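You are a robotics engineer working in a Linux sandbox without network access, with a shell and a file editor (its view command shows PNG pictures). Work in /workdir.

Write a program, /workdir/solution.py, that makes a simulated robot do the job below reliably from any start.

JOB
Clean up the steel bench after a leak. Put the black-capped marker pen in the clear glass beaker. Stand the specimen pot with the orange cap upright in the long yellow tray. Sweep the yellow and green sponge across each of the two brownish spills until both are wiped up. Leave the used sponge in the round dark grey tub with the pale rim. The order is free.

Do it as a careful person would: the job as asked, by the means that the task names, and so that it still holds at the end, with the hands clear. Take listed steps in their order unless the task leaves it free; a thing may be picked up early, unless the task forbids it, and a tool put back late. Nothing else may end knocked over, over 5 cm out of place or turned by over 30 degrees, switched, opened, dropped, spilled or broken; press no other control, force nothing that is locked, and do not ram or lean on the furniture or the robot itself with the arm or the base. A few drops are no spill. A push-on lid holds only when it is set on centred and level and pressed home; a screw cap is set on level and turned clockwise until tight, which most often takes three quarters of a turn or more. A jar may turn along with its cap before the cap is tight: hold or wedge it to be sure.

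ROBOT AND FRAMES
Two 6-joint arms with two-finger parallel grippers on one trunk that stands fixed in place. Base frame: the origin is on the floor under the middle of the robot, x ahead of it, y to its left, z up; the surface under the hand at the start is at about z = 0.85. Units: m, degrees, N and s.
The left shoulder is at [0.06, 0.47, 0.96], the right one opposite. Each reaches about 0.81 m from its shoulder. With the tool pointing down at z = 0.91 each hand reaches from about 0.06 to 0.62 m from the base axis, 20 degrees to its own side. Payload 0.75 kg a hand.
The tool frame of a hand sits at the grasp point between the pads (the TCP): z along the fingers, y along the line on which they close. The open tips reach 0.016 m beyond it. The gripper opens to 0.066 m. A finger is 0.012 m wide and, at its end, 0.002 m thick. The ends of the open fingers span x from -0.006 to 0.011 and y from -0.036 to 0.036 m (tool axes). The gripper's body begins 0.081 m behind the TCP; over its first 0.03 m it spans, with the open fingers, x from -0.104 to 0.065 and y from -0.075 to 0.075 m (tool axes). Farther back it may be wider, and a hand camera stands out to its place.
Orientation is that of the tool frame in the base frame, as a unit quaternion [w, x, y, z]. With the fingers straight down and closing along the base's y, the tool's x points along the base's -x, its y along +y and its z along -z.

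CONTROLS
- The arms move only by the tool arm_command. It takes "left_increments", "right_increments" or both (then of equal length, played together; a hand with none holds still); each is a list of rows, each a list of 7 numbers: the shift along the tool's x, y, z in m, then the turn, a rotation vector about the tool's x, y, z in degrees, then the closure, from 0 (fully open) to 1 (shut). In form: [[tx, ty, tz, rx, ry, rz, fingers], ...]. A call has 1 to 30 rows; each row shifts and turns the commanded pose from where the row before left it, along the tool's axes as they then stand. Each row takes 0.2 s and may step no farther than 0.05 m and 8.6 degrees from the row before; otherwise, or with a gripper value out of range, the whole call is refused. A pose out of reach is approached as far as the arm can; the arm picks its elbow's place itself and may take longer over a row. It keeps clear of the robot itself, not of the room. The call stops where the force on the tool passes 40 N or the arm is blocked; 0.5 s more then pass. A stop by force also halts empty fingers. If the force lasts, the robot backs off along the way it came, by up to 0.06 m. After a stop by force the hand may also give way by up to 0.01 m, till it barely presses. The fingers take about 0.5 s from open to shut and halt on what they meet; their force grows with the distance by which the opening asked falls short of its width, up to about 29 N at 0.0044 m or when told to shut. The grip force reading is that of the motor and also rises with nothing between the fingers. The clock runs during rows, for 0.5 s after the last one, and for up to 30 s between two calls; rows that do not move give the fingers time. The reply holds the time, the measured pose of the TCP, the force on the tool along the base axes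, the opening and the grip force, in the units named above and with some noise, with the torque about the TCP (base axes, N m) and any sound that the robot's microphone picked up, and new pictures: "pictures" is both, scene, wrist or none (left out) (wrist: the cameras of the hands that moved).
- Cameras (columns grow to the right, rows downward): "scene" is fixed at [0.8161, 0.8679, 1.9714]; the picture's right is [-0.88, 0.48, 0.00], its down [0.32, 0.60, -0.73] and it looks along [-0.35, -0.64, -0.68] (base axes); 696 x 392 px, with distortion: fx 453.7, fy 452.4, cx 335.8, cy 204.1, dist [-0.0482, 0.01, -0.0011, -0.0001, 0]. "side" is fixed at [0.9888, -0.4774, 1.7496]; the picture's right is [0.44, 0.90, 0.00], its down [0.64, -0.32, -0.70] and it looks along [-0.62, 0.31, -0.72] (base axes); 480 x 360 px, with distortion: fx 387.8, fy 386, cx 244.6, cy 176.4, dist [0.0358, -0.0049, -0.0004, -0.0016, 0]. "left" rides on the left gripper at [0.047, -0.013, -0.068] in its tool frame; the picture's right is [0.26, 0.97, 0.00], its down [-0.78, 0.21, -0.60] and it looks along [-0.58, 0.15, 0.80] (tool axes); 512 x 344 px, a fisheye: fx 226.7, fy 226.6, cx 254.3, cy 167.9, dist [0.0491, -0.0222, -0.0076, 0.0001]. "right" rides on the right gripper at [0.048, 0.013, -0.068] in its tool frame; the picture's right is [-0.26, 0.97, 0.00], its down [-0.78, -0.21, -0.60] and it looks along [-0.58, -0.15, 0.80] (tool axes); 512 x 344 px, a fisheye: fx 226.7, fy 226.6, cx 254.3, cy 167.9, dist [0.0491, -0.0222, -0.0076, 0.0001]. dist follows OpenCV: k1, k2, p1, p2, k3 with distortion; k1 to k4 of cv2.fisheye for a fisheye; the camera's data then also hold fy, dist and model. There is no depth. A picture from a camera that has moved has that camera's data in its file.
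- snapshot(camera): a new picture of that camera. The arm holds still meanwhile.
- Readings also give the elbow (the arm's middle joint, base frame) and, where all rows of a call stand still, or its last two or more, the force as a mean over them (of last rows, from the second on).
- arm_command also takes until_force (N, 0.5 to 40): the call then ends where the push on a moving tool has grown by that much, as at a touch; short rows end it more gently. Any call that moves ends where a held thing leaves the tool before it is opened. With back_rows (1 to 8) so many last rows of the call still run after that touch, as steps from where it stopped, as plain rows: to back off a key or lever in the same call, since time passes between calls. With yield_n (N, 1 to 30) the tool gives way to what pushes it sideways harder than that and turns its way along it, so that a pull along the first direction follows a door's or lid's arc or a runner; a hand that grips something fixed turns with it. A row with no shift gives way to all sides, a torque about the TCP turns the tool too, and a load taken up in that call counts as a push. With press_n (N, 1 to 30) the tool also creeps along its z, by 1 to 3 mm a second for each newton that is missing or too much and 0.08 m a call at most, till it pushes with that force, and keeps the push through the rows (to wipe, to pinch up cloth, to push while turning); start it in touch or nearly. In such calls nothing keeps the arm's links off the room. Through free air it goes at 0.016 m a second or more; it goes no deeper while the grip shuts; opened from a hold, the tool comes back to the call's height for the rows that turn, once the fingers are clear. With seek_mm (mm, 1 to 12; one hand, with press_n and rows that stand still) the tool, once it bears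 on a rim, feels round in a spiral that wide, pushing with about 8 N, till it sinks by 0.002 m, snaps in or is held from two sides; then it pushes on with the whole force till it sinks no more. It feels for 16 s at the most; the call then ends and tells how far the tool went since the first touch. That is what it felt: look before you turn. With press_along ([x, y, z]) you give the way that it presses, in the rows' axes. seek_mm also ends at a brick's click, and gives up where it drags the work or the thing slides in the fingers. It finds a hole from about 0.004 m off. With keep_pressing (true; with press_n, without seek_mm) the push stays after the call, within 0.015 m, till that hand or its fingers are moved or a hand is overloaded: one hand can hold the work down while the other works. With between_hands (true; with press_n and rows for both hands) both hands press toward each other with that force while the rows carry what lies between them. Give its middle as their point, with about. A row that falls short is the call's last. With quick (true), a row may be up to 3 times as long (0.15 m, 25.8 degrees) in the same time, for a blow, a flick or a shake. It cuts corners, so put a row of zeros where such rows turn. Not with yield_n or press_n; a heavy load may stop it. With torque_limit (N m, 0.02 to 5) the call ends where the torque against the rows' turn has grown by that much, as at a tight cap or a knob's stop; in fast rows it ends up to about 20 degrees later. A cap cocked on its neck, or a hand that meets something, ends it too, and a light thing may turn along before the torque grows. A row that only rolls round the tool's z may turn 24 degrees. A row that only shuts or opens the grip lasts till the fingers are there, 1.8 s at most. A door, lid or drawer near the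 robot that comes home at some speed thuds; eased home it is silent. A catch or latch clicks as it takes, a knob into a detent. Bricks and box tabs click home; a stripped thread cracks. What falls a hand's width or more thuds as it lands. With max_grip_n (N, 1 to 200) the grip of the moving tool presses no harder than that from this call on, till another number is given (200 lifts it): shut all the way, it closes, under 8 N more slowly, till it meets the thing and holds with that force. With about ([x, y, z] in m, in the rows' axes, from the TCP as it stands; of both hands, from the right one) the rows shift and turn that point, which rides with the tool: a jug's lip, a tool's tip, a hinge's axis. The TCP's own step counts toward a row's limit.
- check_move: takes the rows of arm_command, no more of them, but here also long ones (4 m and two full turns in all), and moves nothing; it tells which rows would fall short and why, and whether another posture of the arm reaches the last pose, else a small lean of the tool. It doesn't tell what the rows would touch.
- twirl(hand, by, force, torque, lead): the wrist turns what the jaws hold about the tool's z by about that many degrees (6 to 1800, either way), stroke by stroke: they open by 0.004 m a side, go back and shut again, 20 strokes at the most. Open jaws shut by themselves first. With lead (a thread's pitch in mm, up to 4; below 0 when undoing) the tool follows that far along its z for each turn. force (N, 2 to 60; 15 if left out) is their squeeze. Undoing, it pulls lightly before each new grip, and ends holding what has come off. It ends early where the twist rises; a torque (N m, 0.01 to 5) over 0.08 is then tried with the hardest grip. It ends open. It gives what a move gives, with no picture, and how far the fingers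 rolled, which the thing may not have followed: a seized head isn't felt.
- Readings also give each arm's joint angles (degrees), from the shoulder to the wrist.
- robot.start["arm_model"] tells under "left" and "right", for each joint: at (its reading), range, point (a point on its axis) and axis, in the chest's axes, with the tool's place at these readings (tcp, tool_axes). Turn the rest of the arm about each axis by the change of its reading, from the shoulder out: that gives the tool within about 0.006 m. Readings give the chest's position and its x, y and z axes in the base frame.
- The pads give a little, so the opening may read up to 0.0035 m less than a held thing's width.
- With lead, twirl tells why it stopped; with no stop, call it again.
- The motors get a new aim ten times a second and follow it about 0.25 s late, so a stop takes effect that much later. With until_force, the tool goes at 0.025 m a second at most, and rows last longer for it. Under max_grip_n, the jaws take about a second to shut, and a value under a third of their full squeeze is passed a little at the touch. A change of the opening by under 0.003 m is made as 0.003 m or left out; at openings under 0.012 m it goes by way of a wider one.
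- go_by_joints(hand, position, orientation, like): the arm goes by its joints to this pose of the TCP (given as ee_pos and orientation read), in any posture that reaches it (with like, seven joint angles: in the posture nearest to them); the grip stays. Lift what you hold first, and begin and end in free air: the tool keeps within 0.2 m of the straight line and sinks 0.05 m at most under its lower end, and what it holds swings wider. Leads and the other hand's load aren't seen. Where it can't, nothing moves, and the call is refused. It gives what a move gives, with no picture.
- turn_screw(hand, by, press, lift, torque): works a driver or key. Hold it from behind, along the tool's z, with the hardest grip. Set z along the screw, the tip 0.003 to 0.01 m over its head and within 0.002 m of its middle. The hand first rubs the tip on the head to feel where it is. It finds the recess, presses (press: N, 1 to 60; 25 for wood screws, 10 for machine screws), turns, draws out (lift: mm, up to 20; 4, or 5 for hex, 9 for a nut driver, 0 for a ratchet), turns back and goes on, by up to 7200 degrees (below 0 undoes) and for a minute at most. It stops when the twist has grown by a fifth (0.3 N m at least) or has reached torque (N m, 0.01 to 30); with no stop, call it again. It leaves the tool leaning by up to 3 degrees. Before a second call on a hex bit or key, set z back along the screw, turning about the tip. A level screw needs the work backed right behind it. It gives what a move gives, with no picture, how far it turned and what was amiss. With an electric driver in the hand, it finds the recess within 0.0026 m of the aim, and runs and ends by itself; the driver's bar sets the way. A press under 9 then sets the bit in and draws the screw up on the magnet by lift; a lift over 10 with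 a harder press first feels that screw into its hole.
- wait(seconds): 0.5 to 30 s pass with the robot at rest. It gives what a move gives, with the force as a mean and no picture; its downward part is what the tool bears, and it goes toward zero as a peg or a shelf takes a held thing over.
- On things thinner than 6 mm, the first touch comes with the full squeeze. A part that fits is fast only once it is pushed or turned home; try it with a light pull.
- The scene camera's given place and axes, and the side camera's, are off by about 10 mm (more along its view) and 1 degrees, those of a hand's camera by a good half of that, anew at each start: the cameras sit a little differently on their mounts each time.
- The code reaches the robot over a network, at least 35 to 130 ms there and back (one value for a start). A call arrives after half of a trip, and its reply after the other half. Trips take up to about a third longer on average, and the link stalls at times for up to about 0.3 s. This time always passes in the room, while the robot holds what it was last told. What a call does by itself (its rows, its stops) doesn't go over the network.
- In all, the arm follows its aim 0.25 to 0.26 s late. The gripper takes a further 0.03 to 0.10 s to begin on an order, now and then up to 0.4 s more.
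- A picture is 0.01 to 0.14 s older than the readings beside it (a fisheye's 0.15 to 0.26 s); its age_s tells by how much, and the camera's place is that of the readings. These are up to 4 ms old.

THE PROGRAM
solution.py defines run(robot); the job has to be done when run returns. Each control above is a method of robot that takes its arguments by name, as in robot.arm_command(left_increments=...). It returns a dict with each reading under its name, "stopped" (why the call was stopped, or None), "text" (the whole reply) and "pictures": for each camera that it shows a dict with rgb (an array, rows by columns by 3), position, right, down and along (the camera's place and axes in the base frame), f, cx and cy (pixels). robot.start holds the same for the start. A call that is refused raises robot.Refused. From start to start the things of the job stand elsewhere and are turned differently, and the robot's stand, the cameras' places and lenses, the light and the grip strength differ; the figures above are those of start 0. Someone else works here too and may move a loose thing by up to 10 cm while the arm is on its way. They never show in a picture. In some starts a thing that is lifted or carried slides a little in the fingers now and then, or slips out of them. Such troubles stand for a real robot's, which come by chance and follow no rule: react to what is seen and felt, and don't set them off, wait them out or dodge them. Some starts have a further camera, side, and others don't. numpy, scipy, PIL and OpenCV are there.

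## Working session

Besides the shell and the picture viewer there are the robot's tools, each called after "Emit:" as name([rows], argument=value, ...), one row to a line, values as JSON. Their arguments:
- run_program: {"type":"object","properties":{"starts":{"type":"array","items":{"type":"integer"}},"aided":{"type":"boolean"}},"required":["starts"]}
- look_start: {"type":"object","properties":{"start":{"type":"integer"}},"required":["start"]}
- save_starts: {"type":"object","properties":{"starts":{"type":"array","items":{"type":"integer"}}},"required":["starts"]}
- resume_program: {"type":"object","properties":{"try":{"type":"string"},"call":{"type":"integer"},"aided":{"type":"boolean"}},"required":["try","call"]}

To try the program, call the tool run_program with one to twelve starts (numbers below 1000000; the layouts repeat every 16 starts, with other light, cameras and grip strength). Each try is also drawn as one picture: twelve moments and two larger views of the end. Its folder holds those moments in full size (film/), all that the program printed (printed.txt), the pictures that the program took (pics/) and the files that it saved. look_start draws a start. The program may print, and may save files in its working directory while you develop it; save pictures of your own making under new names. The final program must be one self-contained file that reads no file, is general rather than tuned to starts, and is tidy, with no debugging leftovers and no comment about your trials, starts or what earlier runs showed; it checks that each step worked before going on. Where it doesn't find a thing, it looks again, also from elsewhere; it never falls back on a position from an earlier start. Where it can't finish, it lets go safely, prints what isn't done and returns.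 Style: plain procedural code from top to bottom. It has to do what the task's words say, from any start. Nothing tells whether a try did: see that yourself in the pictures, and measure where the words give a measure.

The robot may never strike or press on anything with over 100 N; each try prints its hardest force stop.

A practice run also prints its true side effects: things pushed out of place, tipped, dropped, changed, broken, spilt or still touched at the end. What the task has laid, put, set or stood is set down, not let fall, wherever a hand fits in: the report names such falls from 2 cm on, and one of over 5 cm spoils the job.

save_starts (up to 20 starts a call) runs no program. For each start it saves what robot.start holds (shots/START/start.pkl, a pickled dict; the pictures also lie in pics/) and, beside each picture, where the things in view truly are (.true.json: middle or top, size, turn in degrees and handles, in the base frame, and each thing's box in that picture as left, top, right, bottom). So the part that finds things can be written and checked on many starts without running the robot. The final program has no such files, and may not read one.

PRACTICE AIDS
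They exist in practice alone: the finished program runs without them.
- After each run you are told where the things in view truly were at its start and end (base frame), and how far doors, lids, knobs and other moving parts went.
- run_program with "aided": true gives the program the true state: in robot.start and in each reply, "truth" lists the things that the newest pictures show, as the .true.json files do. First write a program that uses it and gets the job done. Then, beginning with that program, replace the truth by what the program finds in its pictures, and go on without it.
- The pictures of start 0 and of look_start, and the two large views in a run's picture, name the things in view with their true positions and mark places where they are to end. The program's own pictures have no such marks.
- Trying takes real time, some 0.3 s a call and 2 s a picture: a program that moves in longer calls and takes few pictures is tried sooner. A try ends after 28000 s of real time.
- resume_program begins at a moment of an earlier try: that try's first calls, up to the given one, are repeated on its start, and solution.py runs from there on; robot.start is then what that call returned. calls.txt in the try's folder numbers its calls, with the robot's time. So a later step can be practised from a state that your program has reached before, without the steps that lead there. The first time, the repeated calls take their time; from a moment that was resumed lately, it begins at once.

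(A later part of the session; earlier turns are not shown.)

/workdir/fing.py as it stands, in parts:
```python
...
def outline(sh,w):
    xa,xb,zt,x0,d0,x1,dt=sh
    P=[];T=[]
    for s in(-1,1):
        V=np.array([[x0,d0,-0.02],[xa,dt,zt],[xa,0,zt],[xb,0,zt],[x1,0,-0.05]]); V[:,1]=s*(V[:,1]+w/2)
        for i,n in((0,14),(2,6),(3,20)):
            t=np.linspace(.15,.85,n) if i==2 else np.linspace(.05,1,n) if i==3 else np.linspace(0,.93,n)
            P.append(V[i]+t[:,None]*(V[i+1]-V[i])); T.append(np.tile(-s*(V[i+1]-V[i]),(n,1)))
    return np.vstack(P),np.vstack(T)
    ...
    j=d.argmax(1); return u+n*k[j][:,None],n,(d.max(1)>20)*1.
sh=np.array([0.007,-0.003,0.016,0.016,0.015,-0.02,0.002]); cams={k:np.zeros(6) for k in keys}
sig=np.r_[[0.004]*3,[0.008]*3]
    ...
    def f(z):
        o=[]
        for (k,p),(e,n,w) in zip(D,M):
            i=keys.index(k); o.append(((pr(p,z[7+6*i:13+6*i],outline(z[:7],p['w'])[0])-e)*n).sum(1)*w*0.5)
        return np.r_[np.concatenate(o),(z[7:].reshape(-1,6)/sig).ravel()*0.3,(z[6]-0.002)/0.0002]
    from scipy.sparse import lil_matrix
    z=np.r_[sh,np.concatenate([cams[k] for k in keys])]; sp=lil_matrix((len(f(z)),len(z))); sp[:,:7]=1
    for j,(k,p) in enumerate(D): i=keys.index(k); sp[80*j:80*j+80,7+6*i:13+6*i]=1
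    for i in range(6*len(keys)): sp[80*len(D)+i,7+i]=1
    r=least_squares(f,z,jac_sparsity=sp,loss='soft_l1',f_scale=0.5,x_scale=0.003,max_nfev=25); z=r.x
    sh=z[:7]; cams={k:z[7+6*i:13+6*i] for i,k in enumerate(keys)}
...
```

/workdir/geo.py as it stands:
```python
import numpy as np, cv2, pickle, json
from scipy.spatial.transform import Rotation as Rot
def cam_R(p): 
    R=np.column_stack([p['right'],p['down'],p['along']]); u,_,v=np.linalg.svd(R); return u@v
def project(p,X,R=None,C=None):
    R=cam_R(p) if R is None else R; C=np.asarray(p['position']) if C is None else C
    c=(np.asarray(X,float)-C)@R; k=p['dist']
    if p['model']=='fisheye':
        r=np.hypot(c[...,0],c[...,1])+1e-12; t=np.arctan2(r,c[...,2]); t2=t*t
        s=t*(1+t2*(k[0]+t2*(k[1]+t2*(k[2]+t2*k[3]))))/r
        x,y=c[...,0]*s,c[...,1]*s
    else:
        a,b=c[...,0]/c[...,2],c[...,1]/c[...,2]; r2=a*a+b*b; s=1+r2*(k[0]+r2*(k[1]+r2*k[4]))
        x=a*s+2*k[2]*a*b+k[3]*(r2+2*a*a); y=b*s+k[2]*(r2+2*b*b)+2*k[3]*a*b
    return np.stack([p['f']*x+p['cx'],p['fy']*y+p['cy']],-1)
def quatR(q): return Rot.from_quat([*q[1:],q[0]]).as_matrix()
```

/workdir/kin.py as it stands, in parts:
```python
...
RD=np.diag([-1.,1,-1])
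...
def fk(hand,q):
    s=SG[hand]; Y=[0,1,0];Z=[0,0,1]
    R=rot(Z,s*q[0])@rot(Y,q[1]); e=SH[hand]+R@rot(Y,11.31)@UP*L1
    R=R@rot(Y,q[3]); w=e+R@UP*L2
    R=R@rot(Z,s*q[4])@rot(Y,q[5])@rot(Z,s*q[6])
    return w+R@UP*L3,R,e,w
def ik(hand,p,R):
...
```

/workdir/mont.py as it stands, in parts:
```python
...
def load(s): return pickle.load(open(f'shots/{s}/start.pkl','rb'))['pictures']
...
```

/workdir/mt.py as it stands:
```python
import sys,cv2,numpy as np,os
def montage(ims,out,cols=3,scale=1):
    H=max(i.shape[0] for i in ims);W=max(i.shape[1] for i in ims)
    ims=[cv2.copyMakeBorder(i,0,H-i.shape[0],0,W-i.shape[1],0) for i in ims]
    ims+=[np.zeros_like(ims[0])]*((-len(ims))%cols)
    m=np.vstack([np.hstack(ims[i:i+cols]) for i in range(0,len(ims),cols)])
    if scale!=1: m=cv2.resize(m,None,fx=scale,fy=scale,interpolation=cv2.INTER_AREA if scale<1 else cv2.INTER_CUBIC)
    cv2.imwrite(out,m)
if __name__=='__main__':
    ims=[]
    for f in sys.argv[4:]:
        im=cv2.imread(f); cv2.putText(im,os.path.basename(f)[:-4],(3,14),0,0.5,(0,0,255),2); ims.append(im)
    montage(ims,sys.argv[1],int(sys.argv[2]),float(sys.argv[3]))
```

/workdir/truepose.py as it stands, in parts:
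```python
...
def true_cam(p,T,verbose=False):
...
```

View /workdir/v/a.png

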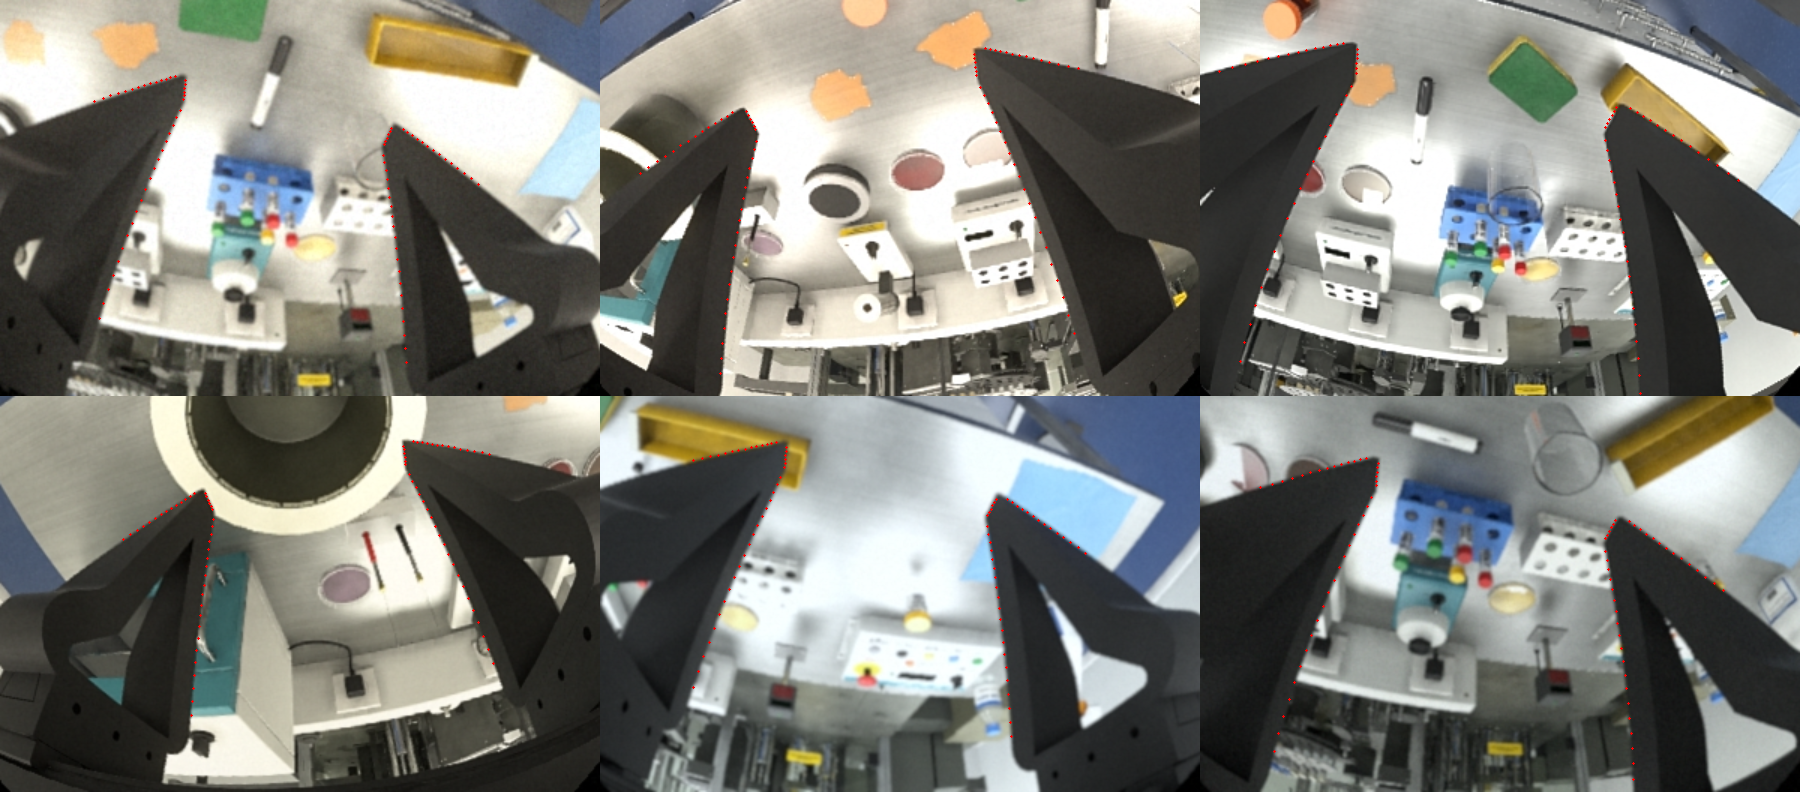

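```bash
cd /workdir; python3 - <<'E'
from truepose import *
sh,cams=pickle.load(open('fing.pkl','rb'))
rows=[]
for s in range(20):
    st=pickle.load(open(f'shots/{s}/start.pkl','rb'))
    for h in('left','right'):
        p=st['pictures'][h]; T=json.load(open(f'shots/{s}/pics/000_{h}.true.json'))['things']
        R,C,x,n,m=true_cam(p,T); Rt=quatR(st[h+'_orientation']); c=cams[(s,h)]
        if n<17: continue
        wt=Rt.T@x[:3]; tt=Rt.T@x[3:]
        # implied true TCP
        Rc=Rot.from_rotvec(c[3:]).as_matrix()@Rt.T@cam_R(p); Cc=Rt.T@(p['position']-st[h+'_ee_pos'])+c[:3]
        Rtrue=R@Rc.T; ptrue=C-Rtrue@Cc
        print(s,h,n,m,'world rot',np.degrees(wt).round(1),'t',(tt*1e3).round(0),'| mount rot',np.degrees(c[3:]).round(1),'t',(c[:3]*1e3).round(0),'| tcp err',((ptrue-st[h+'_ee_pos'])*1e3).round(0))
        rows.append(np.r_[wt,c[3:],c[:3]])
print(np.corrcoef(np.array(rows).T).round(1))
E
```

```text
0 left 26 40 world rot [-0.5  3.  -1.3] t [ -6.   8. -10.] | mount rot [2.  1.8 0.9] t [ 9.  3. -5.] | tcp err [13. 10.  4.]
1 left 24 36 world rot [ 0.6  2.  -4.5] t [ -7. -11.  -7.] | mount rot [1.7 0.1 0.1] t [-1.  5. -1.] | tcp err [  3. -12.   5.]
3 left 22 32 world rot [ 6.9 -0.4  0.4] t [ 6. 32. -3.] | mount rot [ 1.6 -0.2  0.4] t [ 0.  5. -5.] | tcp err [-6. 21. -1.]
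5 left 20 32 world rot [0.3 3.8 2.4] t [-21.   7.  -6.] | mount rot [ 1.1 -0.4  0.5] t [-0.  8.  5.] | tcp err [16. -1.  8.]
6 left 21 32 world rot [ 1.5 -3.  -2.3] t [ 1. 10. 12.] | mount rot [2.  0.3 0.6] t [1. 3. 7.] | tcp err [ 3. 10. -2.]
9 left 25 28 world rot [-1.7 -6.  -2.6] t [11. -6. 12.] | mount rot [ 1.  -0.1  0.5] t [3. 4. 1.] | tcp err [-1. -4. -6.]
11 left 26 28 world rot [-3.5 -1.4  0.3] t [ -5. -15.   8.] | mount rot [ 0.8 -0.7  0.5] t [-2.  4. -3.] | tcp err [  4. -13. -10.]
12 left 18 32 world rot [-0.6 -6.8  2.6] t [19. 15. 12.] | mount rot [1.  0.  1.3] t [-1.  6.  4.] | tcp err [-12.   9.  -2.]
13 left 26 36 world rot [1.5 2.8 1.6] t [-9. 15. -9.] | mount rot [ 1.3 -0.1  1.2] t [1. 5. 0.] | tcp err [6. 9. 7.]
14 left 25 28 world rot [-1.3  1.4  1.4] t [  4.   5. -10.] | mount rot [0.8 1.  0.5] t [  3.   7. -13.] | tcp err [-1. -0. -3.]
15 left 20 32 world rot [0.9 5.2 0.8] t [-48.   1. -25.] | mount rot [ 1.4 -1.3  0.7] t [-4.  3.  7.] | tcp err [37. -1. 28.]
18 left 28 40 world rot [2.7 1.1 0.3] t [ 1. 26. -6.] | mount rot [ 0.6 -0.4  0.4] t [-1.  5.  1.] | tcp err [-3. 19.  6.]
19 left 20 32 world rot [6.3 2.9 0.1] t [-3. 19. -7.] | mount rot [3.3 1.1 1.4] t [ 5. -3.  2.] | tcp err [ 6. 19.  7.]
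[[ 1.   0.3  0.   0.6  0.1  0.2  0.1 -0.5  0.2]
 [ 0.3  1.   0.1  0.3  0.1 -0.   0.  -0.1 -0.1]
 [ 0.   0.1  1.  -0.3 -0.2  0.5 -0.2  0.3 -0. ]
 [ 0.6  0.3 -0.3  1.   0.5  0.5  0.5 -0.8  0.2]
 [ 0.1  0.1 -0.2  0.5  1.   0.3  0.9 -0.3 -0.5]
 [ 0.2 -0.   0.5  0.5  0.3  1.   0.3 -0.5  0.2]
 [ 0.1  0.  -0.2  0.5  0.9  0.3  1.  -0.3 -0.4]
 [-0.5 -0.1  0.3 -0.8 -0.3 -0.5 -0.3  1.  -0.3]
 [ 0.2 -0.1 -0.   0.2 -0.5  0.2 -0.4 -0.3  1. ]]
```

```bash
cd /workdir; sed -i 's/xa,xb,zt,x0,d0,x1,dt=sh/xa,xb,zt,x0,d0,x1,dt,d1,di=sh/; s/\[xa,0,zt\],\[xb,0,zt\],\[x1,0,-0.05\]/[xa,di,zt],[xb,di,zt],[x1,d1,-0.05]/; s/sh=np.array(\[0.007,-0.003,0.016,0.016,0.015,-0.02,0.002\])/sh=np.array([0.0074,-0.002,0.016,0.017,0.010,-0.0135,0.002,0,0])/; s/z\[7+6\*i:13+6\*i\]/z[9+6*i:15+6*i]/g; s/z\[:7\]/z[:9]/g; s/z\[7:\]/z[9:]/g; s/sp\[:,:7\]/sp[:,:9]/; s/,7+6\*i:13+6\*i\]/,9+6*i:15+6*i]/; s/,7+i\]/,9+i]/; s/(z\[6\]-0.002)/(z[6]-z[8]-0.002)/; s/max_nfev=25/max_nfev=60/' fing.py; python3 fing.py; python3 - <<'E'
import pickle,numpy as np
sh,cams=pickle.load(open('/workdir/fing.pkl','rb'))
for h in('left','right'):
    C=np.array([v for k,v in cams.items() if k[1]==h]); C[:,:3]*=1e3; C[:,3:]*=57.3; print(h,C.mean(0).round(1),C.std(0).round(1),np.abs(C).max(0).round(1))
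E
```

```text
30 [ 0.0076 -0.0019  0.0126  0.0135  0.0181 -0.0247  0.0023  0.0062  0.0001] 0.295360379486189
20 [ 0.0065 -0.0032  0.0168  0.0145  0.0173 -0.0267  0.003   0.007   0.001 ] 0.2895020093547347
12 [ 0.0065 -0.0033  0.0178  0.0146  0.018  -0.0272  0.003   0.0072  0.001 ] 0.27069431002584643
8 [ 0.0064 -0.0033  0.0177  0.0146  0.0179 -0.0271  0.003   0.0072  0.001 ] 0.2547662804474922
5 [ 0.0065 -0.0033  0.0178  0.0145  0.0181 -0.027   0.003   0.0072  0.001 ] 0.2479746116330402
3 [ 0.0065 -0.0033  0.0178  0.0145  0.0181 -0.0269  0.003   0.0072  0.001 ] 0.24527232617649175
3 [ 0.0065 -0.0033  0.0178  0.0145  0.0181 -0.0269  0.003   0.0072  0.001 ] 0.2481252908838224
[ 0.0002  0.0003 -0.0004 -0.0027 -0.0004 -0.0001] [0.0048 0.0035 0.007  0.006  0.006  0.0063] [0.0115 0.01   0.0208 0.0146 0.0166 0.0137]
[ 0.01087816 -0.00182275 -0.00397092 -0.00046779  0.00888704 -0.00359674] [-0.00320217  0.00871469  0.00367571 -0.00716723  0.00051437  0.00474667]
left [ 0.4  0.4  1.9 -0.2 -0.1 -0.1] [4.1 3.7 6.6 0.3 0.3 0.3] [10.9 10.  14.1  0.8  0.7  0.7]
right [ 0.   0.2 -2.7 -0.1  0.1  0.1] [5.4 3.3 6.6 0.4 0.3 0.4] [11.5  8.7 20.8  0.8  1.   0.8]
```

```bash
cd /workdir; cat kin.py > solution.py; cat >> solution.py <<'E'
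import pickle
def quatR(q): return Rot.from_quat([*q[1:],q[0]]).as_matrix()
def run(robot):
    h='left'; out=[]
    st={'q':ik(h,np.array(robot.start[h+'_ee_pos']),RD)[0]}
    def goq(q):
        n=int(np.ceil(np.abs(q-st['q']).max()/3))or 1
        rows=[];p0,R0,_,_=fk(h,st['q'])
        for k in range(1,n+1):
            p,R,_,_=fk(h,st['q']+(q-st['q'])*k/n)
            rows.append([*map(float,R0.T@(p-p0)),*map(float,np.degrees(Rot.from_matrix(R0.T@R).as_rotvec())),0]); p0,R0=p,R
        r=robot.arm_command(left_increments=rows,pictures='none'); st['q']=q
        return r
    for P in([0.33,0.45,1.08],[0.40,0.2,1.03],[0.42,0.08,1.02]):
        q0=ik(h,np.array(P),RD)[0]; d=np.array([1,1,0,-1,1,1,1.])
        goq(q0-2*d); 
        for a in list(np.arange(2,-2.01,-0.4))+list(np.arange(-1.6,2.01,0.4)):
            r=goq(q0+a*d); q=ik(h,np.array(r['left_ee_pos']),quatR(r['left_orientation']))[0]
            out.append((P,a,(np.array(r['left_joint angles'])-q0)*d,(q-q0)*d,r['left_contact_force']))
        r=robot.wait(seconds=5); out.append((P,2,(np.array(r['left_joint angles'])-q0)*d,(q-q0)*d,r['left_contact_force']))
    pickle.dump(out,open('out.pkl','wb'))
E
```

```text
(no output)
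```

Emit:
run_program(starts=[1,2,3])

```text
start 1: the program ran to its end; ended at 76 s after 69 calls; force stops 0; side effects: sponge was laid on the spill, not wiped over it; picture: runs/003_start1/film.png
truly, at the start (base frame, m): marker pen middle [0.489, 0.152, 0.859], turned -51.0 degrees; lab beaker middle [0.542, 0.328, 0.897], turned 5.0 degrees; specimen pot middle [0.355, -0.08, 0.884], turned 90.0 degrees; drip tray top [0.424, 0.465, 0.854], turned 25.0 degrees; sponge middle [0.38, 0.169, 0.866]; waste tub middle [0.44, -0.464, 0.92], turned 62.0 degrees; pot cap middle [0.355, -0.08, 0.915], turned 90.0 degrees; tube cap middle [0.617, 0.202, 0.948], turned -99.0 degrees; tube cap middle [0.617, 0.238, 0.948], turned -110.0 degrees; wire loop middle [0.631, -0.422, 0.96], turned 90.0 degrees; wire loop middle [0.631, -0.378, 0.96], turned 90.0 degrees; tube cap middle [0.653, 0.166, 0.948], turned -66.0 degrees; sample tube middle [0.617, 0.202, 0.903], turned -99.0 degrees; tube cap middle [0.653, 0.238, 0.948], turned -77.0 degrees; sample tube middle [0.617, 0.238, 0.903], turned -110.0 degrees; tube cap middle [0.653, 0.274, 0.948], turned -88.0 degrees
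truly, at the end (base frame, m): marker pen middle [0.489, 0.152, 0.859], turned -51.0 degrees; lab beaker middle [0.542, 0.328, 0.897], turned 5.0 degrees; specimen pot middle [0.355, -0.08, 0.884], turned 90.0 degrees; drip tray top [0.424, 0.465, 0.854], turned 25.0 degrees; sponge middle [0.38, 0.169, 0.866]; waste tub middle [0.44, -0.464, 0.92], turned 62.0 degrees; pot cap middle [0.355, -0.08, 0.915], turned 90.0 degrees; tube cap middle [0.617, 0.202, 0.948], turned -99.0 degrees; tube cap middle [0.653, 0.166, 0.948], turned -66.0 degrees; sample tube middle [0.617, 0.202, 0.903], turned -99.0 degrees; petri dish lid middle [0.635, 0.015, 0.861], turned -65.0 degrees; tube cap middle [0.617, 0.238, 0.948], turned -110.0 degrees; chocolate agar dish middle [0.635, 0.015, 0.857], turned -65.0 degrees; sample tube middle [0.653, 0.166, 0.903], turned -66.0 degrees; sample tube middle [0.617, 0.238, 0.903], turned -110.0 degrees; tube cap middle [0.653, 0.238, 0.948], turned -77.0 degrees

start 2: the program ran to its end; ended at 77 s after 69 calls; force stops 0; side effects: sponge was laid on the spill, not wiped over it; picture: runs/003_start2/film.png
truly, at the start (base frame, m): marker pen middle [0.488, 0.088, 0.859], turned -178.0 degrees; lab beaker middle [0.523, 0.225, 0.897], turned -7.0 degrees; specimen pot middle [0.355, -0.08, 0.884], turned 90.0 degrees; drip tray top [0.395, 0.427, 0.854], turned -107.0 degrees; sponge middle [0.386, 0.209, 0.866]; waste tub middle [0.418, -0.486, 0.92], turned -41.0 degrees; pot cap middle [0.355, -0.08, 0.915], turned 90.0 degrees; wire loop middle [0.631, -0.422, 0.96], turned 90.0 degrees; wire loop middle [0.631, -0.378, 0.96], turned 90.0 degrees; tube cap middle [0.617, 0.202, 0.948], turned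 -99.0 degrees; tube cap middle [0.617, 0.238, 0.948], turned -110.0 degrees; loop stand middle [0.625, -0.4, 0.872], turned -90.0 degrees; incubator switch middle [0.7, -0.65, 1.111], turned to 0.0 degrees (shut 0.0, open 90.0)
truly, at the end (base frame, m): marker pen middle [0.488, 0.088, 0.859], turned -178.0 degrees; lab beaker middle [0.523, 0.225, 0.897], turned -7.0 degrees; specimen pot middle [0.355, -0.08, 0.884], turned 90.0 degrees; drip tray top [0.395, 0.427, 0.854], turned -107.0 degrees; sponge middle [0.386, 0.209, 0.866]; waste tub middle [0.418, -0.486, 0.92], turned -41.0 degrees; pot cap middle [0.355, -0.08, 0.915], turned 90.0 degrees; tube cap middle [0.617, 0.202, 0.948], turned -99.0 degrees; tube cap middle [0.653, 0.166, 0.948], turned -66.0 degrees; sample tube middle [0.617, 0.202, 0.903], turned -99.0 degrees; tube cap middle [0.617, 0.238, 0.948], turned -110.0 degrees; petri dish lid middle [0.635, 0.015, 0.861], turned -65.0 degrees; chocolate agar dish middle [0.635, 0.015, 0.857], turned -65.0 degrees; sample tube middle [0.653, 0.166, 0.903], turned -66.0 degrees; sample tube middle [0.617, 0.238, 0.903], turned -110.0 degrees; tube cap middle [0.653, 0.238, 0.948], turned -77.0 degrees
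truly, parts that move: incubator switch turns from 0 (shut) to 90 (open) degrees: 0 at the start, 0 to 0 on the way, 0 at the end

start 3: the program ran to its end; ended at 78 s after 69 calls; force stops 0; side effects: sponge was laid on the spill, not wiped over it; picture: runs/003_start3/film.png
truly, at the start (base frame, m): marker pen middle [0.431, 0.082, 0.859], turned 92.0 degrees; lab beaker middle [0.374, 0.286, 0.897], turned -47.0 degrees; specimen pot middle [0.255, -0.08, 0.884], turned 90.0 degrees; drip tray top [0.329, 0.488, 0.854], turned 95.0 degrees; sponge middle [0.327, 0.156, 0.866]; waste tub middle [0.325, -0.476, 0.92], turned 172.0 degrees; wire loop middle [0.531, -0.422, 0.96], turned 90.0 degrees; tube cap middle [0.517, 0.202, 0.948], turned -99.0 degrees; tube cap middle [0.517, 0.238, 0.948], turned -110.0 degrees; wire loop middle [0.531, -0.378, 0.96], turned 90.0 degrees; tube cap middle [0.553, 0.166, 0.948], turned -66.0 degrees; tube cap middle [0.553, 0.238, 0.948], turned -77.0 degrees; tube cap middle [0.553, 0.274, 0.948], turned -88.0 degrees; incubator switch middle [0.6, -0.65, 1.111], turned to 0.0 degrees (shut 0.0, open 90.0); sample tube middle [0.517, 0.202, 0.903], turned -99.0 degrees; sample tube middle [0.517, 0.238, 0.903], turned -110.0 degrees
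truly, at the end (base frame, m): marker pen middle [0.431, 0.082, 0.859], turned 92.0 degrees; lab beaker middle [0.374, 0.286, 0.897], turned -47.0 degrees; specimen pot middle [0.255, -0.08, 0.884], turned 90.0 degrees; drip tray top [0.329, 0.488, 0.854], turned 95.0 degrees; sponge middle [0.327, 0.156, 0.866]; waste tub middle [0.325, -0.476, 0.92], turned 172.0 degrees; tube cap middle [0.517, 0.202, 0.948], turned -99.0 degrees; tube cap middle [0.553, 0.166, 0.948], turned -66.0 degrees; petri dish lid middle [0.535, 0.015, 0.861], turned -65.0 degrees; sample tube middle [0.517, 0.202, 0.903], turned -99.0 degrees; sample tube middle [0.553, 0.166, 0.903], turned -66.0 degrees; chocolate agar dish middle [0.535, 0.015, 0.857], turned -65.0 degrees; tube cap middle [0.517, 0.238, 0.948], turned -110.0 degrees; pot cap middle [0.255, -0.08, 0.915], turned 90.0 degrees; sample tube middle [0.517, 0.238, 0.903], turned -110.0 degrees; tube cap middle [0.553, 0.238, 0.948], turned -77.0 degrees
truly, parts that move: incubator switch turns from 0 (shut) to 90 (open) degrees: 0 at the start, 0 to 0 on the way, 0 at the end
```

```bash
cd /workdir; python3 - <<'E'
import pickle,numpy as np
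np.set_printoptions(linewidth=200,suppress=True,precision=2)
for s in(1,2,3):
    O=pickle.load(open(f'runs/003_start{s}/out.pkl','rb'))
    for k in range(3):
        o=O[22*k:22*k+22]; a=np.array([x[1] for x in o]); q=np.array([np.delete(x[2],2) for x in o]); e=q-a[:,None]
        print(s,o[0][0],'down',e[8:11].mean(0),'up',e[18:21].mean(0),'half',(e[8:11].mean(0)-e[18:21].mean(0))/2,'first',e[0],'wait',e[21]-e[20])
        if s==1 and k==1: print(a); print(q.T)
E
```

```text
1 [0.33, 0.45, 1.08] down [-0.5   1.33  1.    0.6   1.27 -0.6 ] up [-0.7  -0.47 -0.24  0.13  0.7  -0.5 ] half [ 0.1   0.9   0.62  0.23  0.28 -0.05] first [-0.64 -0.67 -0.37 -0.1   0.5  -0.64] wait [ 0.1  0.1  0.3 -0.   0.1 -0. ]
1 [0.4, 0.2, 1.03] down [0.08 1.79 0.51 0.23 0.89 0.01] up [-0.29 -0.51 -0.39  0.    0.62 -0.12] half [0.18 1.15 0.45 0.12 0.13 0.07] first [-0.25 -0.81 -0.82 -0.1   0.19 -0.05] wait [ 0.1  0.1  0.3 -0.   0.1 -0. ]
[ 2.   1.6  1.2  0.8  0.4  0.  -0.4 -0.8 -1.2 -1.6 -2.  -1.6 -1.2 -0.8 -0.4 -0.   0.4  0.8  1.2  1.6  2.   2. ]
[[ 1.75  1.55  1.25  0.85  0.55  0.15 -0.35 -0.65 -1.15 -1.45 -1.95 -1.85 -1.45 -0.95 -0.85 -0.35 -0.05  0.45  0.95  1.25  1.75  1.85]
 [ 1.19  1.39  1.39  1.39  1.39  1.39  1.29  0.89  0.59  0.19 -0.21 -0.31 -0.31 -0.31 -0.31 -0.31 -0.21  0.29  0.69  0.99  1.59  1.69]
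 [ 1.18  1.48  1.48  1.38  0.98  0.38  0.08 -0.42 -0.72 -1.02 -1.52 -1.52 -1.52 -1.22 -0.82 -0.62 -0.12  0.28  0.88  1.08  1.68  1.98]
 [ 1.9   1.9   1.6   1.    0.8   0.2   0.   -0.4  -0.9  -1.4  -1.8  -1.8  -1.3  -0.9  -0.2   0.1   0.7   0.9   1.1   1.7   2.    2.  ]
 [ 2.19  2.49  2.19  1.89  1.39  0.79  0.49  0.09 -0.31 -0.61 -1.21 -1.11 -0.71 -0.31 -0.01  0.29  0.79  1.19  1.79  2.19  2.69  2.79]
 [ 1.95  1.75  1.45  0.95  0.55  0.15 -0.45 -0.75 -1.15 -1.55 -2.05 -1.95 -1.55 -1.05 -0.85 -0.35  0.05  0.45  1.05  1.45  1.95  1.95]]
1 [0.42, 0.08, 1.02] down [0.01 2.47 0.74 0.53 0.97 0.04] up [-0.22 -0.06  0.11 -0.13  0.7  -0.12] half [0.12 1.27 0.32 0.33 0.13 0.08] first [-0.19 -0.46 -0.52 -0.3   0.34 -0.09] wait [-0.   0.2  0.1  0.1 -0.  -0. ]
2 [0.33, 0.45, 1.08] down [-0.74  1.19  0.96  0.73  0.94 -0.57] up [-0.84 -0.24  0.1   0.2   0.67 -0.8 ] half [0.05 0.72 0.43 0.27 0.13 0.12] first [-0.74 -0.57 -0.37  0.2   0.2  -0.54] wait [-0.  -0.   0.2  0.2 -0.  -0. ]
2 [0.4, 0.2, 1.03] down [ 0.08  1.82  0.91  0.53  1.16 -0.19] up [-0.35 -0.41 -0.26  0.1   0.46 -0.35] half [0.22 1.12 0.58 0.22 0.35 0.08] first [ 0.05 -0.31 -0.12 -0.2   0.39  0.05] wait [ 0.1  0.1  0.3 -0.   0.1  0.1]
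2 [0.42, 0.08, 1.02] down [ 0.04  2.54  1.31  0.3   1.4  -0.12] up [-0.29 -0.36 -0.12  0.07  0.44 -0.32] half [0.17 1.45 0.72 0.12 0.48 0.1 ] first [-0.19  0.14  1.18 -0.1   1.44 -0.29] wait [ 0.1  0.2  0.3 -0.   0.1 -0. ]
3 [0.33, 0.45, 1.08] down [-0.5   1.23  0.83  0.6   0.87 -0.67] up [-0.5  -0.51 -0.1  -0.07  0.37 -0.44] half [-0.    0.87  0.47  0.33  0.25 -0.12] first [-0.74 -0.47 -0.17  0.1   0.3  -0.84] wait [ 0.1  0.1  0.2 -0.  -0.  -0. ]
3 [0.4, 0.2, 1.03] down [0.01 1.82 0.58 0.3  0.86 0.08] up [-0.25 -0.35 -0.16 -0.13  0.46 -0.39] half [0.13 1.08 0.37 0.22 0.2  0.23] first [-0.05 -0.31 -0.32 -0.3   0.39 -0.05] wait [ 0.1  0.1  0.2  0.1 -0.  -0. ]
3 [0.42, 0.08, 1.02] down [ 0.04  2.51  0.71  0.27  0.8  -0.19] up [-0.16 -0.13  0.01 -0.17  0.5  -0.22] half [0.1  1.32 0.35 0.22 0.15 0.02] first [-0.19 -0.26 -0.42 -0.1   0.34 -0.39] wait [ 0.1  0.1  0.2 -0.   0.2 -0. ]
```

```bash
cd /workdir; mkdir -p src; cat > src/10_head.py <<'E'
"""Clean up the bench: pen into the beaker, pot into the tray, wipe the spills, sponge into the tub."""
import cv2
import numpy as np
from scipy.optimize import least_squares
from scipy.spatial.transform import Rotation

BENCH = 0.85
UP = np.array([0.0, 0.0, 1.0])
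HANDS = ('left', 'right')

# The arms. Joints: waist, shoulder, elbow, forearm roll, wrist pitch, wrist roll.
SHOULDER = {'left': np.array([0.06, 0.47, 0.96]), 'right': np.array([0.06, -0.47, 0.96])}
UPPER_ARM, FOREARM, WRIST_TO_TCP, ELBOW_OFFSET = 0.3059, 0.300, 0.1997, 11.31
JOINT_LOW = np.array([-110.0, -70.0, 26.0, -170.0, 14.0, -168.0])
JOINT_HIGH = np.array([110.0, 66.0, 150.0, 170.0, 123.0, 168.0])
OPEN = 0.066
TIP = 0.016

rig = {}     # the robot, its last reply and what is known about each arm
world = {}   # the things, as last seen


class_placeholder = None
E
cat > src/20_geometry.py <<'E'
# ---------------------------------------------------------------- geometry

def turn(axis, degrees):
    """Rotation matrix about the x, y or z axis (0, 1 or 2)."""
    c, s = np.cos(np.radians(degrees)), np.sin(np.radians(degrees))
    i, j = (axis + 1) % 3, (axis + 2) % 3
    m = np.eye(3)
    m[i, i], m[i, j], m[j, i], m[j, j] = c, -s, s, c
    return m


def wrap(degrees, period=360):
    return (degrees + period / 2) % period - period / 2


def bearing(vector):
    return np.degrees(np.arctan2(vector[1], vector[0]))


def along(degrees):
    """Level unit vector with this bearing."""
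    return turn(2, degrees)[:, 0]


def tool_axes(heading, lean):
    """Fingers closing level, across the heading, and leaning that way from straight down."""
    return turn(2, heading) @ turn(1, 180 - lean)


def heading_and_lean(axes):
    heading = bearing(axes[:, 1]) - 90
    return wrap(heading), np.degrees(np.arctan2(axes[:, 2] @ along(heading), -axes[2, 2]))


def arm_pose(hand, q):
    """Place and axes of the TCP at these joint angles, then the elbow's and the wrist's places."""
    axes = turn(2, q[0]) @ turn(1, q[1])
    elbow = SHOULDER[hand] + UPPER_ARM * (axes @ turn(1, ELBOW_OFFSET))[:, 2]
    axes = axes @ turn(1, q[2])
    wrist = elbow + FOREARM * axes[:, 2]
    axes = axes @ turn(2, q[3]) @ turn(1, q[4]) @ turn(2, q[5])
    return wrist + WRIST_TO_TCP * axes[:, 2], axes, elbow, wrist


def arm_joints(hand, place, axes):
    """Joint angles for a pose of the TCP; a straight arm where it is too far."""
    d = place - WRIST_TO_TCP * axes[:, 2] - SHOULDER[hand]
    cosine = np.clip((d @ d - UPPER_ARM ** 2 - FOREARM ** 2) / (2 * UPPER_ARM * FOREARM), -1, 1)
    bend = np.arccos(cosine)
    rise = np.arctan2(np.hypot(d[0], d[1]), d[2]) - np.arctan2(FOREARM * np.sin(bend), UPPER_ARM + FOREARM * cosine)
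    q = [bearing(d), np.degrees(rise) - ELBOW_OFFSET, np.degrees(bend) + ELBOW_OFFSET]
    w = (turn(2, q[0]) @ turn(1, q[1] + q[2])).T @ axes
    return np.array(q + [bearing(w[:, 2]), np.degrees(np.arccos(np.clip(w[2, 2], -1, 1))), bearing([-w[2, 0], w[2, 1]])])


def joint_room(q):
    """Degrees left to the nearest end of the range that is used."""
    return min((q - JOINT_LOW).min(), (JOINT_HIGH - q).min())


def straight(start, end):
    """Poses on the straight way from one pose to another, without the first."""
    twist = Rotation.from_matrix(start[1].T @ end[1]).as_rotvec()
    count = int(max(np.linalg.norm(end[0] - start[0]) / 0.02, np.degrees(np.linalg.norm(twist)) / 5)) + 1
    return [(start[0] + t * (end[0] - start[0]), start[1] @ Rotation.from_rotvec(t * twist).as_matrix())
            for t in np.linspace(0, 1, count + 1)[1:]]


def to_polar(hand, pose):
    """A pose as reach, bearing, height, heading from that bearing, and lean."""
    d = pose[0] - SHOULDER[hand]
    heading, lean = heading_and_lean(pose[1])
    return np.array([np.hypot(d[0], d[1]), bearing(d), pose[0][2], wrap(heading - bearing(d)), lean])


def from_polar(hand, polar):
    place = SHOULDER[hand] + polar[0] * along(polar[1])
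    place[2] = polar[2]
    return place, tool_axes(polar[1] + polar[3], polar[4])


def swing(hand, corners):
    """Poses on the way round the shoulder through these polar corners, without the first."""
    poses = []
    for a, b in zip(corners, corners[1:]):
        d = b - a
        count = int(max(np.hypot(d[0], d[2]) / 0.025, abs(d[1]) * max(a[0], b[0]) / 1.5,
                        np.hypot(d[1] + d[3], d[4]) / 6)) + 1
        poses += [from_polar(hand, a + t * d) for t in np.linspace(0, 1, count + 1)[1:]]
    return poses
E
cat > src/30_motion.py <<'E'
# ---------------------------------------------------------------- moving the arms

def tcp(hand):
    w, x, y, z = rig['reply'][hand + '_orientation']
    return np.array(rig['reply'][hand + '_ee_pos']), Rotation.from_quat([x, y, z, w]).as_matrix()


def opening(hand):
    return rig['reply'][hand + '_gripper_width']


def lag_range(hand, q):
    """How far each joint's command leads it (degrees) when it turns backward and forward against its friction."""
    place, _, _, wrist = arm_pose(hand, q)
    reach = np.linalg.norm(((place + wrist) / 2 - SHOULDER[hand])[:2])
    return np.array([-0.15, -4.5 * reach, -0.8, -0.2, -0.7, -0.1]), np.array([0.15, 0.3, 0.1, 0.2, -0.3, 0.1])


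def follow(hand, poses, **options):
    """Run through the poses with the joints' friction allowed for. Returns why the arm stopped early, or None."""
    arm = rig[hand]
    while poses:
        q = first = arm_joints(hand, *tcp(hand))
        lag = arm['lag']
        sent = arm_pose(hand, q + lag)[:2]
        rows = []
        while poses and len(rows) <= 24:
            goal = arm_joints(hand, *poses[0])
            poses = poses[1:]
            lag = np.clip(lag + 10 * (goal - q), *lag_range(hand, goal))
            q = goal
            place, axes = arm_pose(hand, q + lag)[:2]
            shift = place - sent[0]
            twist = Rotation.from_matrix(sent[1].T @ axes).as_rotvec()
            parts = int(max(np.linalg.norm(shift) / 0.045, np.degrees(np.linalg.norm(twist)) / 8)) + 1
            for k in range(parts):
                now = sent[1] @ Rotation.from_rotvec(twist * k / parts).as_matrix()
                rows.append([*(now.T @ shift / parts).tolist(), *np.degrees(twist / parts).tolist(), arm['closure']])
            sent = place, axes
        rig['reply'] = rig['robot'].arm_command(**{hand + '_increments': rows}, pictures='none', **options)
        reached = arm_joints(hand, *tcp(hand))
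        if rig['reply']['stopped']:
            arm['lag'] = np.clip(arm['lag'] + 10 * (reached - first), *lag_range(hand, reached))
            return rig['reply']['stopped']
        arm['lag'] = np.clip(q + lag - reached, *lag_range(hand, reached))
    return None


def reach(hand, pose, within=0.003, **options):
    """Go straight to a pose and correct until the reading is that near to it."""
    for _ in range(5):
        stopped = follow(hand, straight(tcp(hand), pose), **options)
        if stopped or np.linalg.norm(tcp(hand)[0] - pose[0]) < within:
            return stopped
    return None


def set_fingers(hand, width, force=200):
    """Open or shut the fingers to a width, pressing no harder than the force. Returns the opening."""
    arm = rig[hand]
    arm['closure'] = float(1 - width / OPEN)
    rows = [[0.0] * 6 + [arm['closure']]] * 3
    rig['reply'] = rig['robot'].arm_command(**{hand + '_increments': rows}, max_grip_n=force, pictures='none')
    return opening(hand)
E
cat > src/40_plan.py <<'E'
# ---------------------------------------------------------------- planning round the things on the bench

def grid(xs, ys, zs):
    return np.array([[x, y, z] for x in xs for y in ys for z in zs], float)


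def finger_points(width, side):
    """Corners of one finger in tool axes: a wedge that thickens and widens toward the hand."""
    points = np.array([[-0.003, 0.001, TIP], [0.007, 0.001, TIP], [-0.003, 0.003, TIP], [0.007, 0.003, TIP],
                       [-0.009, 0.002, 0.0], [0.011, 0.002, 0.0], [-0.009, 0.009, 0.0], [0.011, 0.009, 0.0],
                       [-0.016, 0.004, -0.02], [0.015, 0.004, -0.02], [-0.016, 0.018, -0.02], [0.015, 0.018, -0.02],
                       [-0.024, 0.006, -0.04], [0.026, 0.006, -0.04], [-0.024, 0.028, -0.04], [0.026, 0.028, -0.04],
                       [-0.028, 0.008, -0.06], [0.028, 0.008, -0.06], [-0.028, 0.034, -0.06], [0.028, 0.034, -0.06]])
    points[:, 1] = side * (points[:, 1] + width / 2)
    return points


BODY_POINTS = np.vstack([
    grid([-0.028, 0.0, 0.028], np.linspace(-0.075, 0.075, 7), [-0.081, -0.111]),    # rail
    grid([-0.104, -0.08, -0.055], [-0.023, 0.0, 0.023], [-0.081, -0.125]),          # bracket
    grid([0.035, 0.063], [-0.026, 0.0, 0.026], [-0.064, -0.1]),                     # camera
    grid([-0.035, 0.035], [-0.035, 0.0, 0.035], [-0.14, -0.17, -0.2, -0.23])])      # wrist


def block(centre, top, radius=0.0, half=(0.0, 0.0), yaw=0.0):
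    """An upright obstacle whose footprint is a rectangle grown by a radius."""
    return {'centre': np.array(centre[:2], float), 'top': top, 'radius': radius, 'half': np.array(half), 'yaw': yaw}


def footprint_gap(points, obstacle):
    d = np.abs((points[..., :2] - obstacle['centre']) @ turn(2, obstacle['yaw'])[:2, :2]) - obstacle['half']
    return np.linalg.norm(np.maximum(d, 0), axis=-1) + np.minimum(d.max(-1), 0) - obstacle['radius']


def clearance(hand, poses, obstacles, width=OPEN, load=None):
    """Least distance of the hand, its forearm and its load from the obstacles; negative if a pose is out of reach."""
    shape = np.vstack([finger_points(width, -1), finger_points(width, 1), BODY_POINTS] + ([] if load is None else [load]))
    points, low, before = [], [], None
    for place, axes in poses:
        q = arm_joints(hand, place, axes)
        if joint_room(q) < 0 or (before is not None and np.abs(q - before).max() > 40):
            return -1.0
        before = q
        _, _, elbow, wrist = arm_pose(hand, q)
        forearm = wrist + np.linspace(0, 1, 8)[:, None] * (elbow - wrist) - 0.045 * UP
        points += [place + shape @ axes.T, forearm]
        low += [place + BODY_POINTS @ axes.T, forearm]
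    points = np.vstack(points)
    least = np.vstack(low)[:, 2].min() - BENCH
    for obstacle in obstacles + [block(SHOULDER[h], 1.0, 0.075) for h in HANDS]:
        side, above = footprint_gap(points, obstacle), points[:, 2] - obstacle['top']
        least = min(least, (np.hypot(np.maximum(side, 0), np.maximum(above, 0))
                            + np.minimum(np.maximum(side, above), 0)).min())
    return least


def within_reach(hand, polar):
    """The polar pose, drawn in or pushed out until the arm holds it with ease."""
    for change in sorted(np.arange(-0.3, 0.2, 0.02), key=abs):
        trial = polar + [change, 0, 0, 0, 0]
        if trial[0] > 0.15 and joint_room(arm_joints(hand, *from_polar(hand, trial))) > 3:
            return trial
    return polar


def route(hand, start, goal, obstacles, width=OPEN, load=None):
    """The lowest way between two poses that keeps well clear, else the clearest one, and its clearance."""
    a, b = to_polar(hand, start), to_polar(hand, goal)
    wanted = min([0.035] + [clearance(hand, [p], obstacles, width, load) - 0.002 for p in (start, goal)])
    wanted = wanted if wanted > 0 else 0.02
    options = [[a, b]]
    for height in (0.98, 1.02, 1.06, 1.1, 1.14):
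        over = [within_reach(hand, np.array([p[0], p[1], max(p[2], height), p[3], p[4]])) for p in (a, b)]
        options.append([a, *over, b])
        for distance in (0.42, 0.32):
            inner = [within_reach(hand, np.array([distance, *p[1:]])) for p in over]
            options.append([a, over[0], *inner, over[1], b])
    best = [], -1.0
    for corners in options:
        poses = swing(hand, corners)
        room = clearance(hand, poses[1:] or poses, obstacles, width, load)
        if room >= wanted:
            return poses, room
        if room > best[1]:
            best = poses, room
    return best
E
sed -i '/class_placeholder/d' src/10_head.py
cat > collect.py <<'E'
import pickle
def run(robot):
    rig.update(robot=robot,reply=robot.start)
    for h in HANDS: rig[h]={'lag':np.array([0,-0.3,-0.2,0,-0.4,0.]),'closure':0.0}
    T={}; log=[]
    def upd(r):
        for t in r.get('truth',[]):
            if t['name'] in('pot cap','specimen pot') and t['centre'][1]>0.3: continue
            T[t['name']]=t
    upd(robot.start)
    def snap(h,tag):
        robot.wait(seconds=0.5)
        r=robot.snapshot(camera=h); upd(r); r['tag']=tag; r['hand']=h; log.append(r)
        if h+'_ee_pos' not in r: r.update({k:v for k,v in rig['reply'].items() if k.startswith(h)})
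    def obs():
        o=[block(T['lab beaker']['centre'],0.945,0.04),block(T['waste tub']['centre'],0.99,0.108),block(T['specimen pot']['centre'],0.921,0.021),
           block(T['drip tray']['top'],0.892,0,(0.122,0.028),T['drip tray']['yaw']),block([T['specimen pot']['centre'][0]+0.725,0],0.955,0,(0.5,1))]
        return o
    def go(h,pose,tag):
        ps,room=route(h,tcp(h),pose,obs() if 'specimen pot' in T else [])
        if room<0.01: print('skip',tag,room); return False
        s=follow(h,ps); e0=tcp(h)[0]-pose[0]; s=s or reach(h,pose,0.002)
        print(tag,len(ps),'room %.3f'%room,(e0*1e3).round(1),((tcp(h)[0]-pose[0])*1e3).round(1),s)
        snap(h,tag); return True
    def best(h,point,heads,leans,back):
        c=[]
        for hd in heads:
            for ln in leans:
                R=tool_axes(hd,ln); ps=[(np.array(point)-R[:,2]*d,R) for d in back]
                c.append((min(clearance(h,ps,obs()),0.03)*1000+min(min(joint_room(arm_joints(h,*p)) for p in ps),15)-0.1*abs(ln),ps))
        return max(c,key=lambda x:x[0])[1]
    A=np.array
    go('right',(A([0.32,-0.42,1.14]),tool_axes(10,0)),'survey')
    for p,hd in(([0.3,0.12,1.13],-20),([0.3,0.3,1.13],-20),([0.3,0.48,1.13],0),([0.44,0.42,1.13],0),([0.44,0.2,1.13],-20)):
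        go('left',(A(p),tool_axes(hd,0)),'survey')
    r=robot.snapshot(camera='scene'); upd(r); r['tag']='scene'; r['hand']='scene'; log.append(r)
    h='left'
    c=A(T['sponge']['corners']); e=[c[1]-c[0],c[2]-c[1]]; y=bearing(max(e,key=lambda v:np.hypot(*v[:2])))
    for p in best(h,[*T['sponge']['centre'][:2],0.88],[y,y+180],[0],[0.14,0.08,0.045]): go(h,p,'sponge')
    pen=T['marker pen']
    cand=[best(h,A(pen['centre'])-0.05*along(pen['yaw']+k),[pen['yaw']+k],[25],[0.15,0.09,0.045]) for k in(0,180)]
    for p in max(cand,key=lambda ps:clearance(h,ps,obs())): go(h,p,'pen')
    b=T['lab beaker']['centre']
    for p in best(h,[b[0],b[1],1.0],[bearing(b-SHOULDER[h])],[0,15],[0.08]): go(h,p,'beaker')
    ps=best(h,[b[0],b[1],1.09],np.arange(0,360,15),[-55],[0.0]); go(h,ps[0],'beaker'); go(h,(ps[0][0]-0.05*UP,ps[0][1]),'beaker')
    t=T['drip tray']['top']
    for p in best(h,[t[0],t[1],0.92],np.arange(0,360,15),[30],[0.12,0.05]): go(h,p,'tray')
    t=T['specimen pot']['centre']
    for p in best(h,[t[0],t[1],0.915],bearing(t-SHOULDER[h])+np.arange(-30,31,15),[20,30,40],[0.13,0.05]): go(h,p,'pot')
    go(h,(A([0.3,0.47,1.14]),tool_axes(0,0)),'survey')
    h='right'
    for p,hd in(([0.3,-0.2,1.13],20),([0.42,-0.15,1.08],20),([0.3,-0.05,1.06],30)):
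        go(h,(A(p),tool_axes(hd,0)),'survey')
    for p in best(h,[t[0],t[1],0.915],bearing(t-SHOULDER[h])+np.arange(-30,31,15),[0,15],[0.1,0.04]): go(h,p,'pot')
    t=T['waste tub']['centre']
    for p in best(h,[t[0],t[1],0.99],[bearing(t-SHOULDER[h])],[0],[0.12,0.05]): go(h,p,'tub')
    pickle.dump((robot.start,log,T),open('log.pkl','wb'))
E
cat src/10_head.py src/20_geometry.py src/30_motion.py src/40_plan.py collect.py > solution.py
python3 - <<'E'
import solution as S, pickle, numpy as np
st=pickle.load(open('/workdir/shots/0/start.pkl','rb')); S.rig['reply']=st
for h in S.HANDS:
    q=S.arm_joints(h,*S.tcp(h)); print(q.round(1),st[h+'_joint angles'],S.arm_pose(h,q)[0],S.heading_and_lean(S.tcp(h)[1]),S.heading_and_lean(S.tool_axes(130,-55)))
E
```

```text
[-59.9  20.6  38.   -0.  122.  -59.8] [59.9, 20.9, 0.0, 37.6, 0.1, 122.3, 59.8] [0.2682 0.1105 1.1762] (np.float64(-0.11631224994687273), np.float64(-0.34437204920077075)) (np.float64(130.0), np.float64(-54.99999999999998))
[6.000e+01 2.410e+01 3.210e+01 1.000e-01 1.245e+02 6.000e+01] [60.0, 24.2, 0.0, 31.9, 0.0, 124.6, 59.9] [ 0.2716 -0.1024  1.177 ] (np.float64(0.11596742711634533), np.float64(-0.34424816184062595)) (np.float64(130.0), np.float64(-54.99999999999998))
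```

```bash
cd /workdir; sed -i 's/170.0, 123.0, 168.0/170.0, 126.0, 168.0/' src/10_head.py; sed -i 's/from_polar(hand, trial))) > 3/from_polar(hand, trial))) > 5/' src/40_plan.py; cat src/10_head.py src/20_geometry.py src/30_motion.py src/40_plan.py collect.py > solution.py
```

```text
(no output)
```

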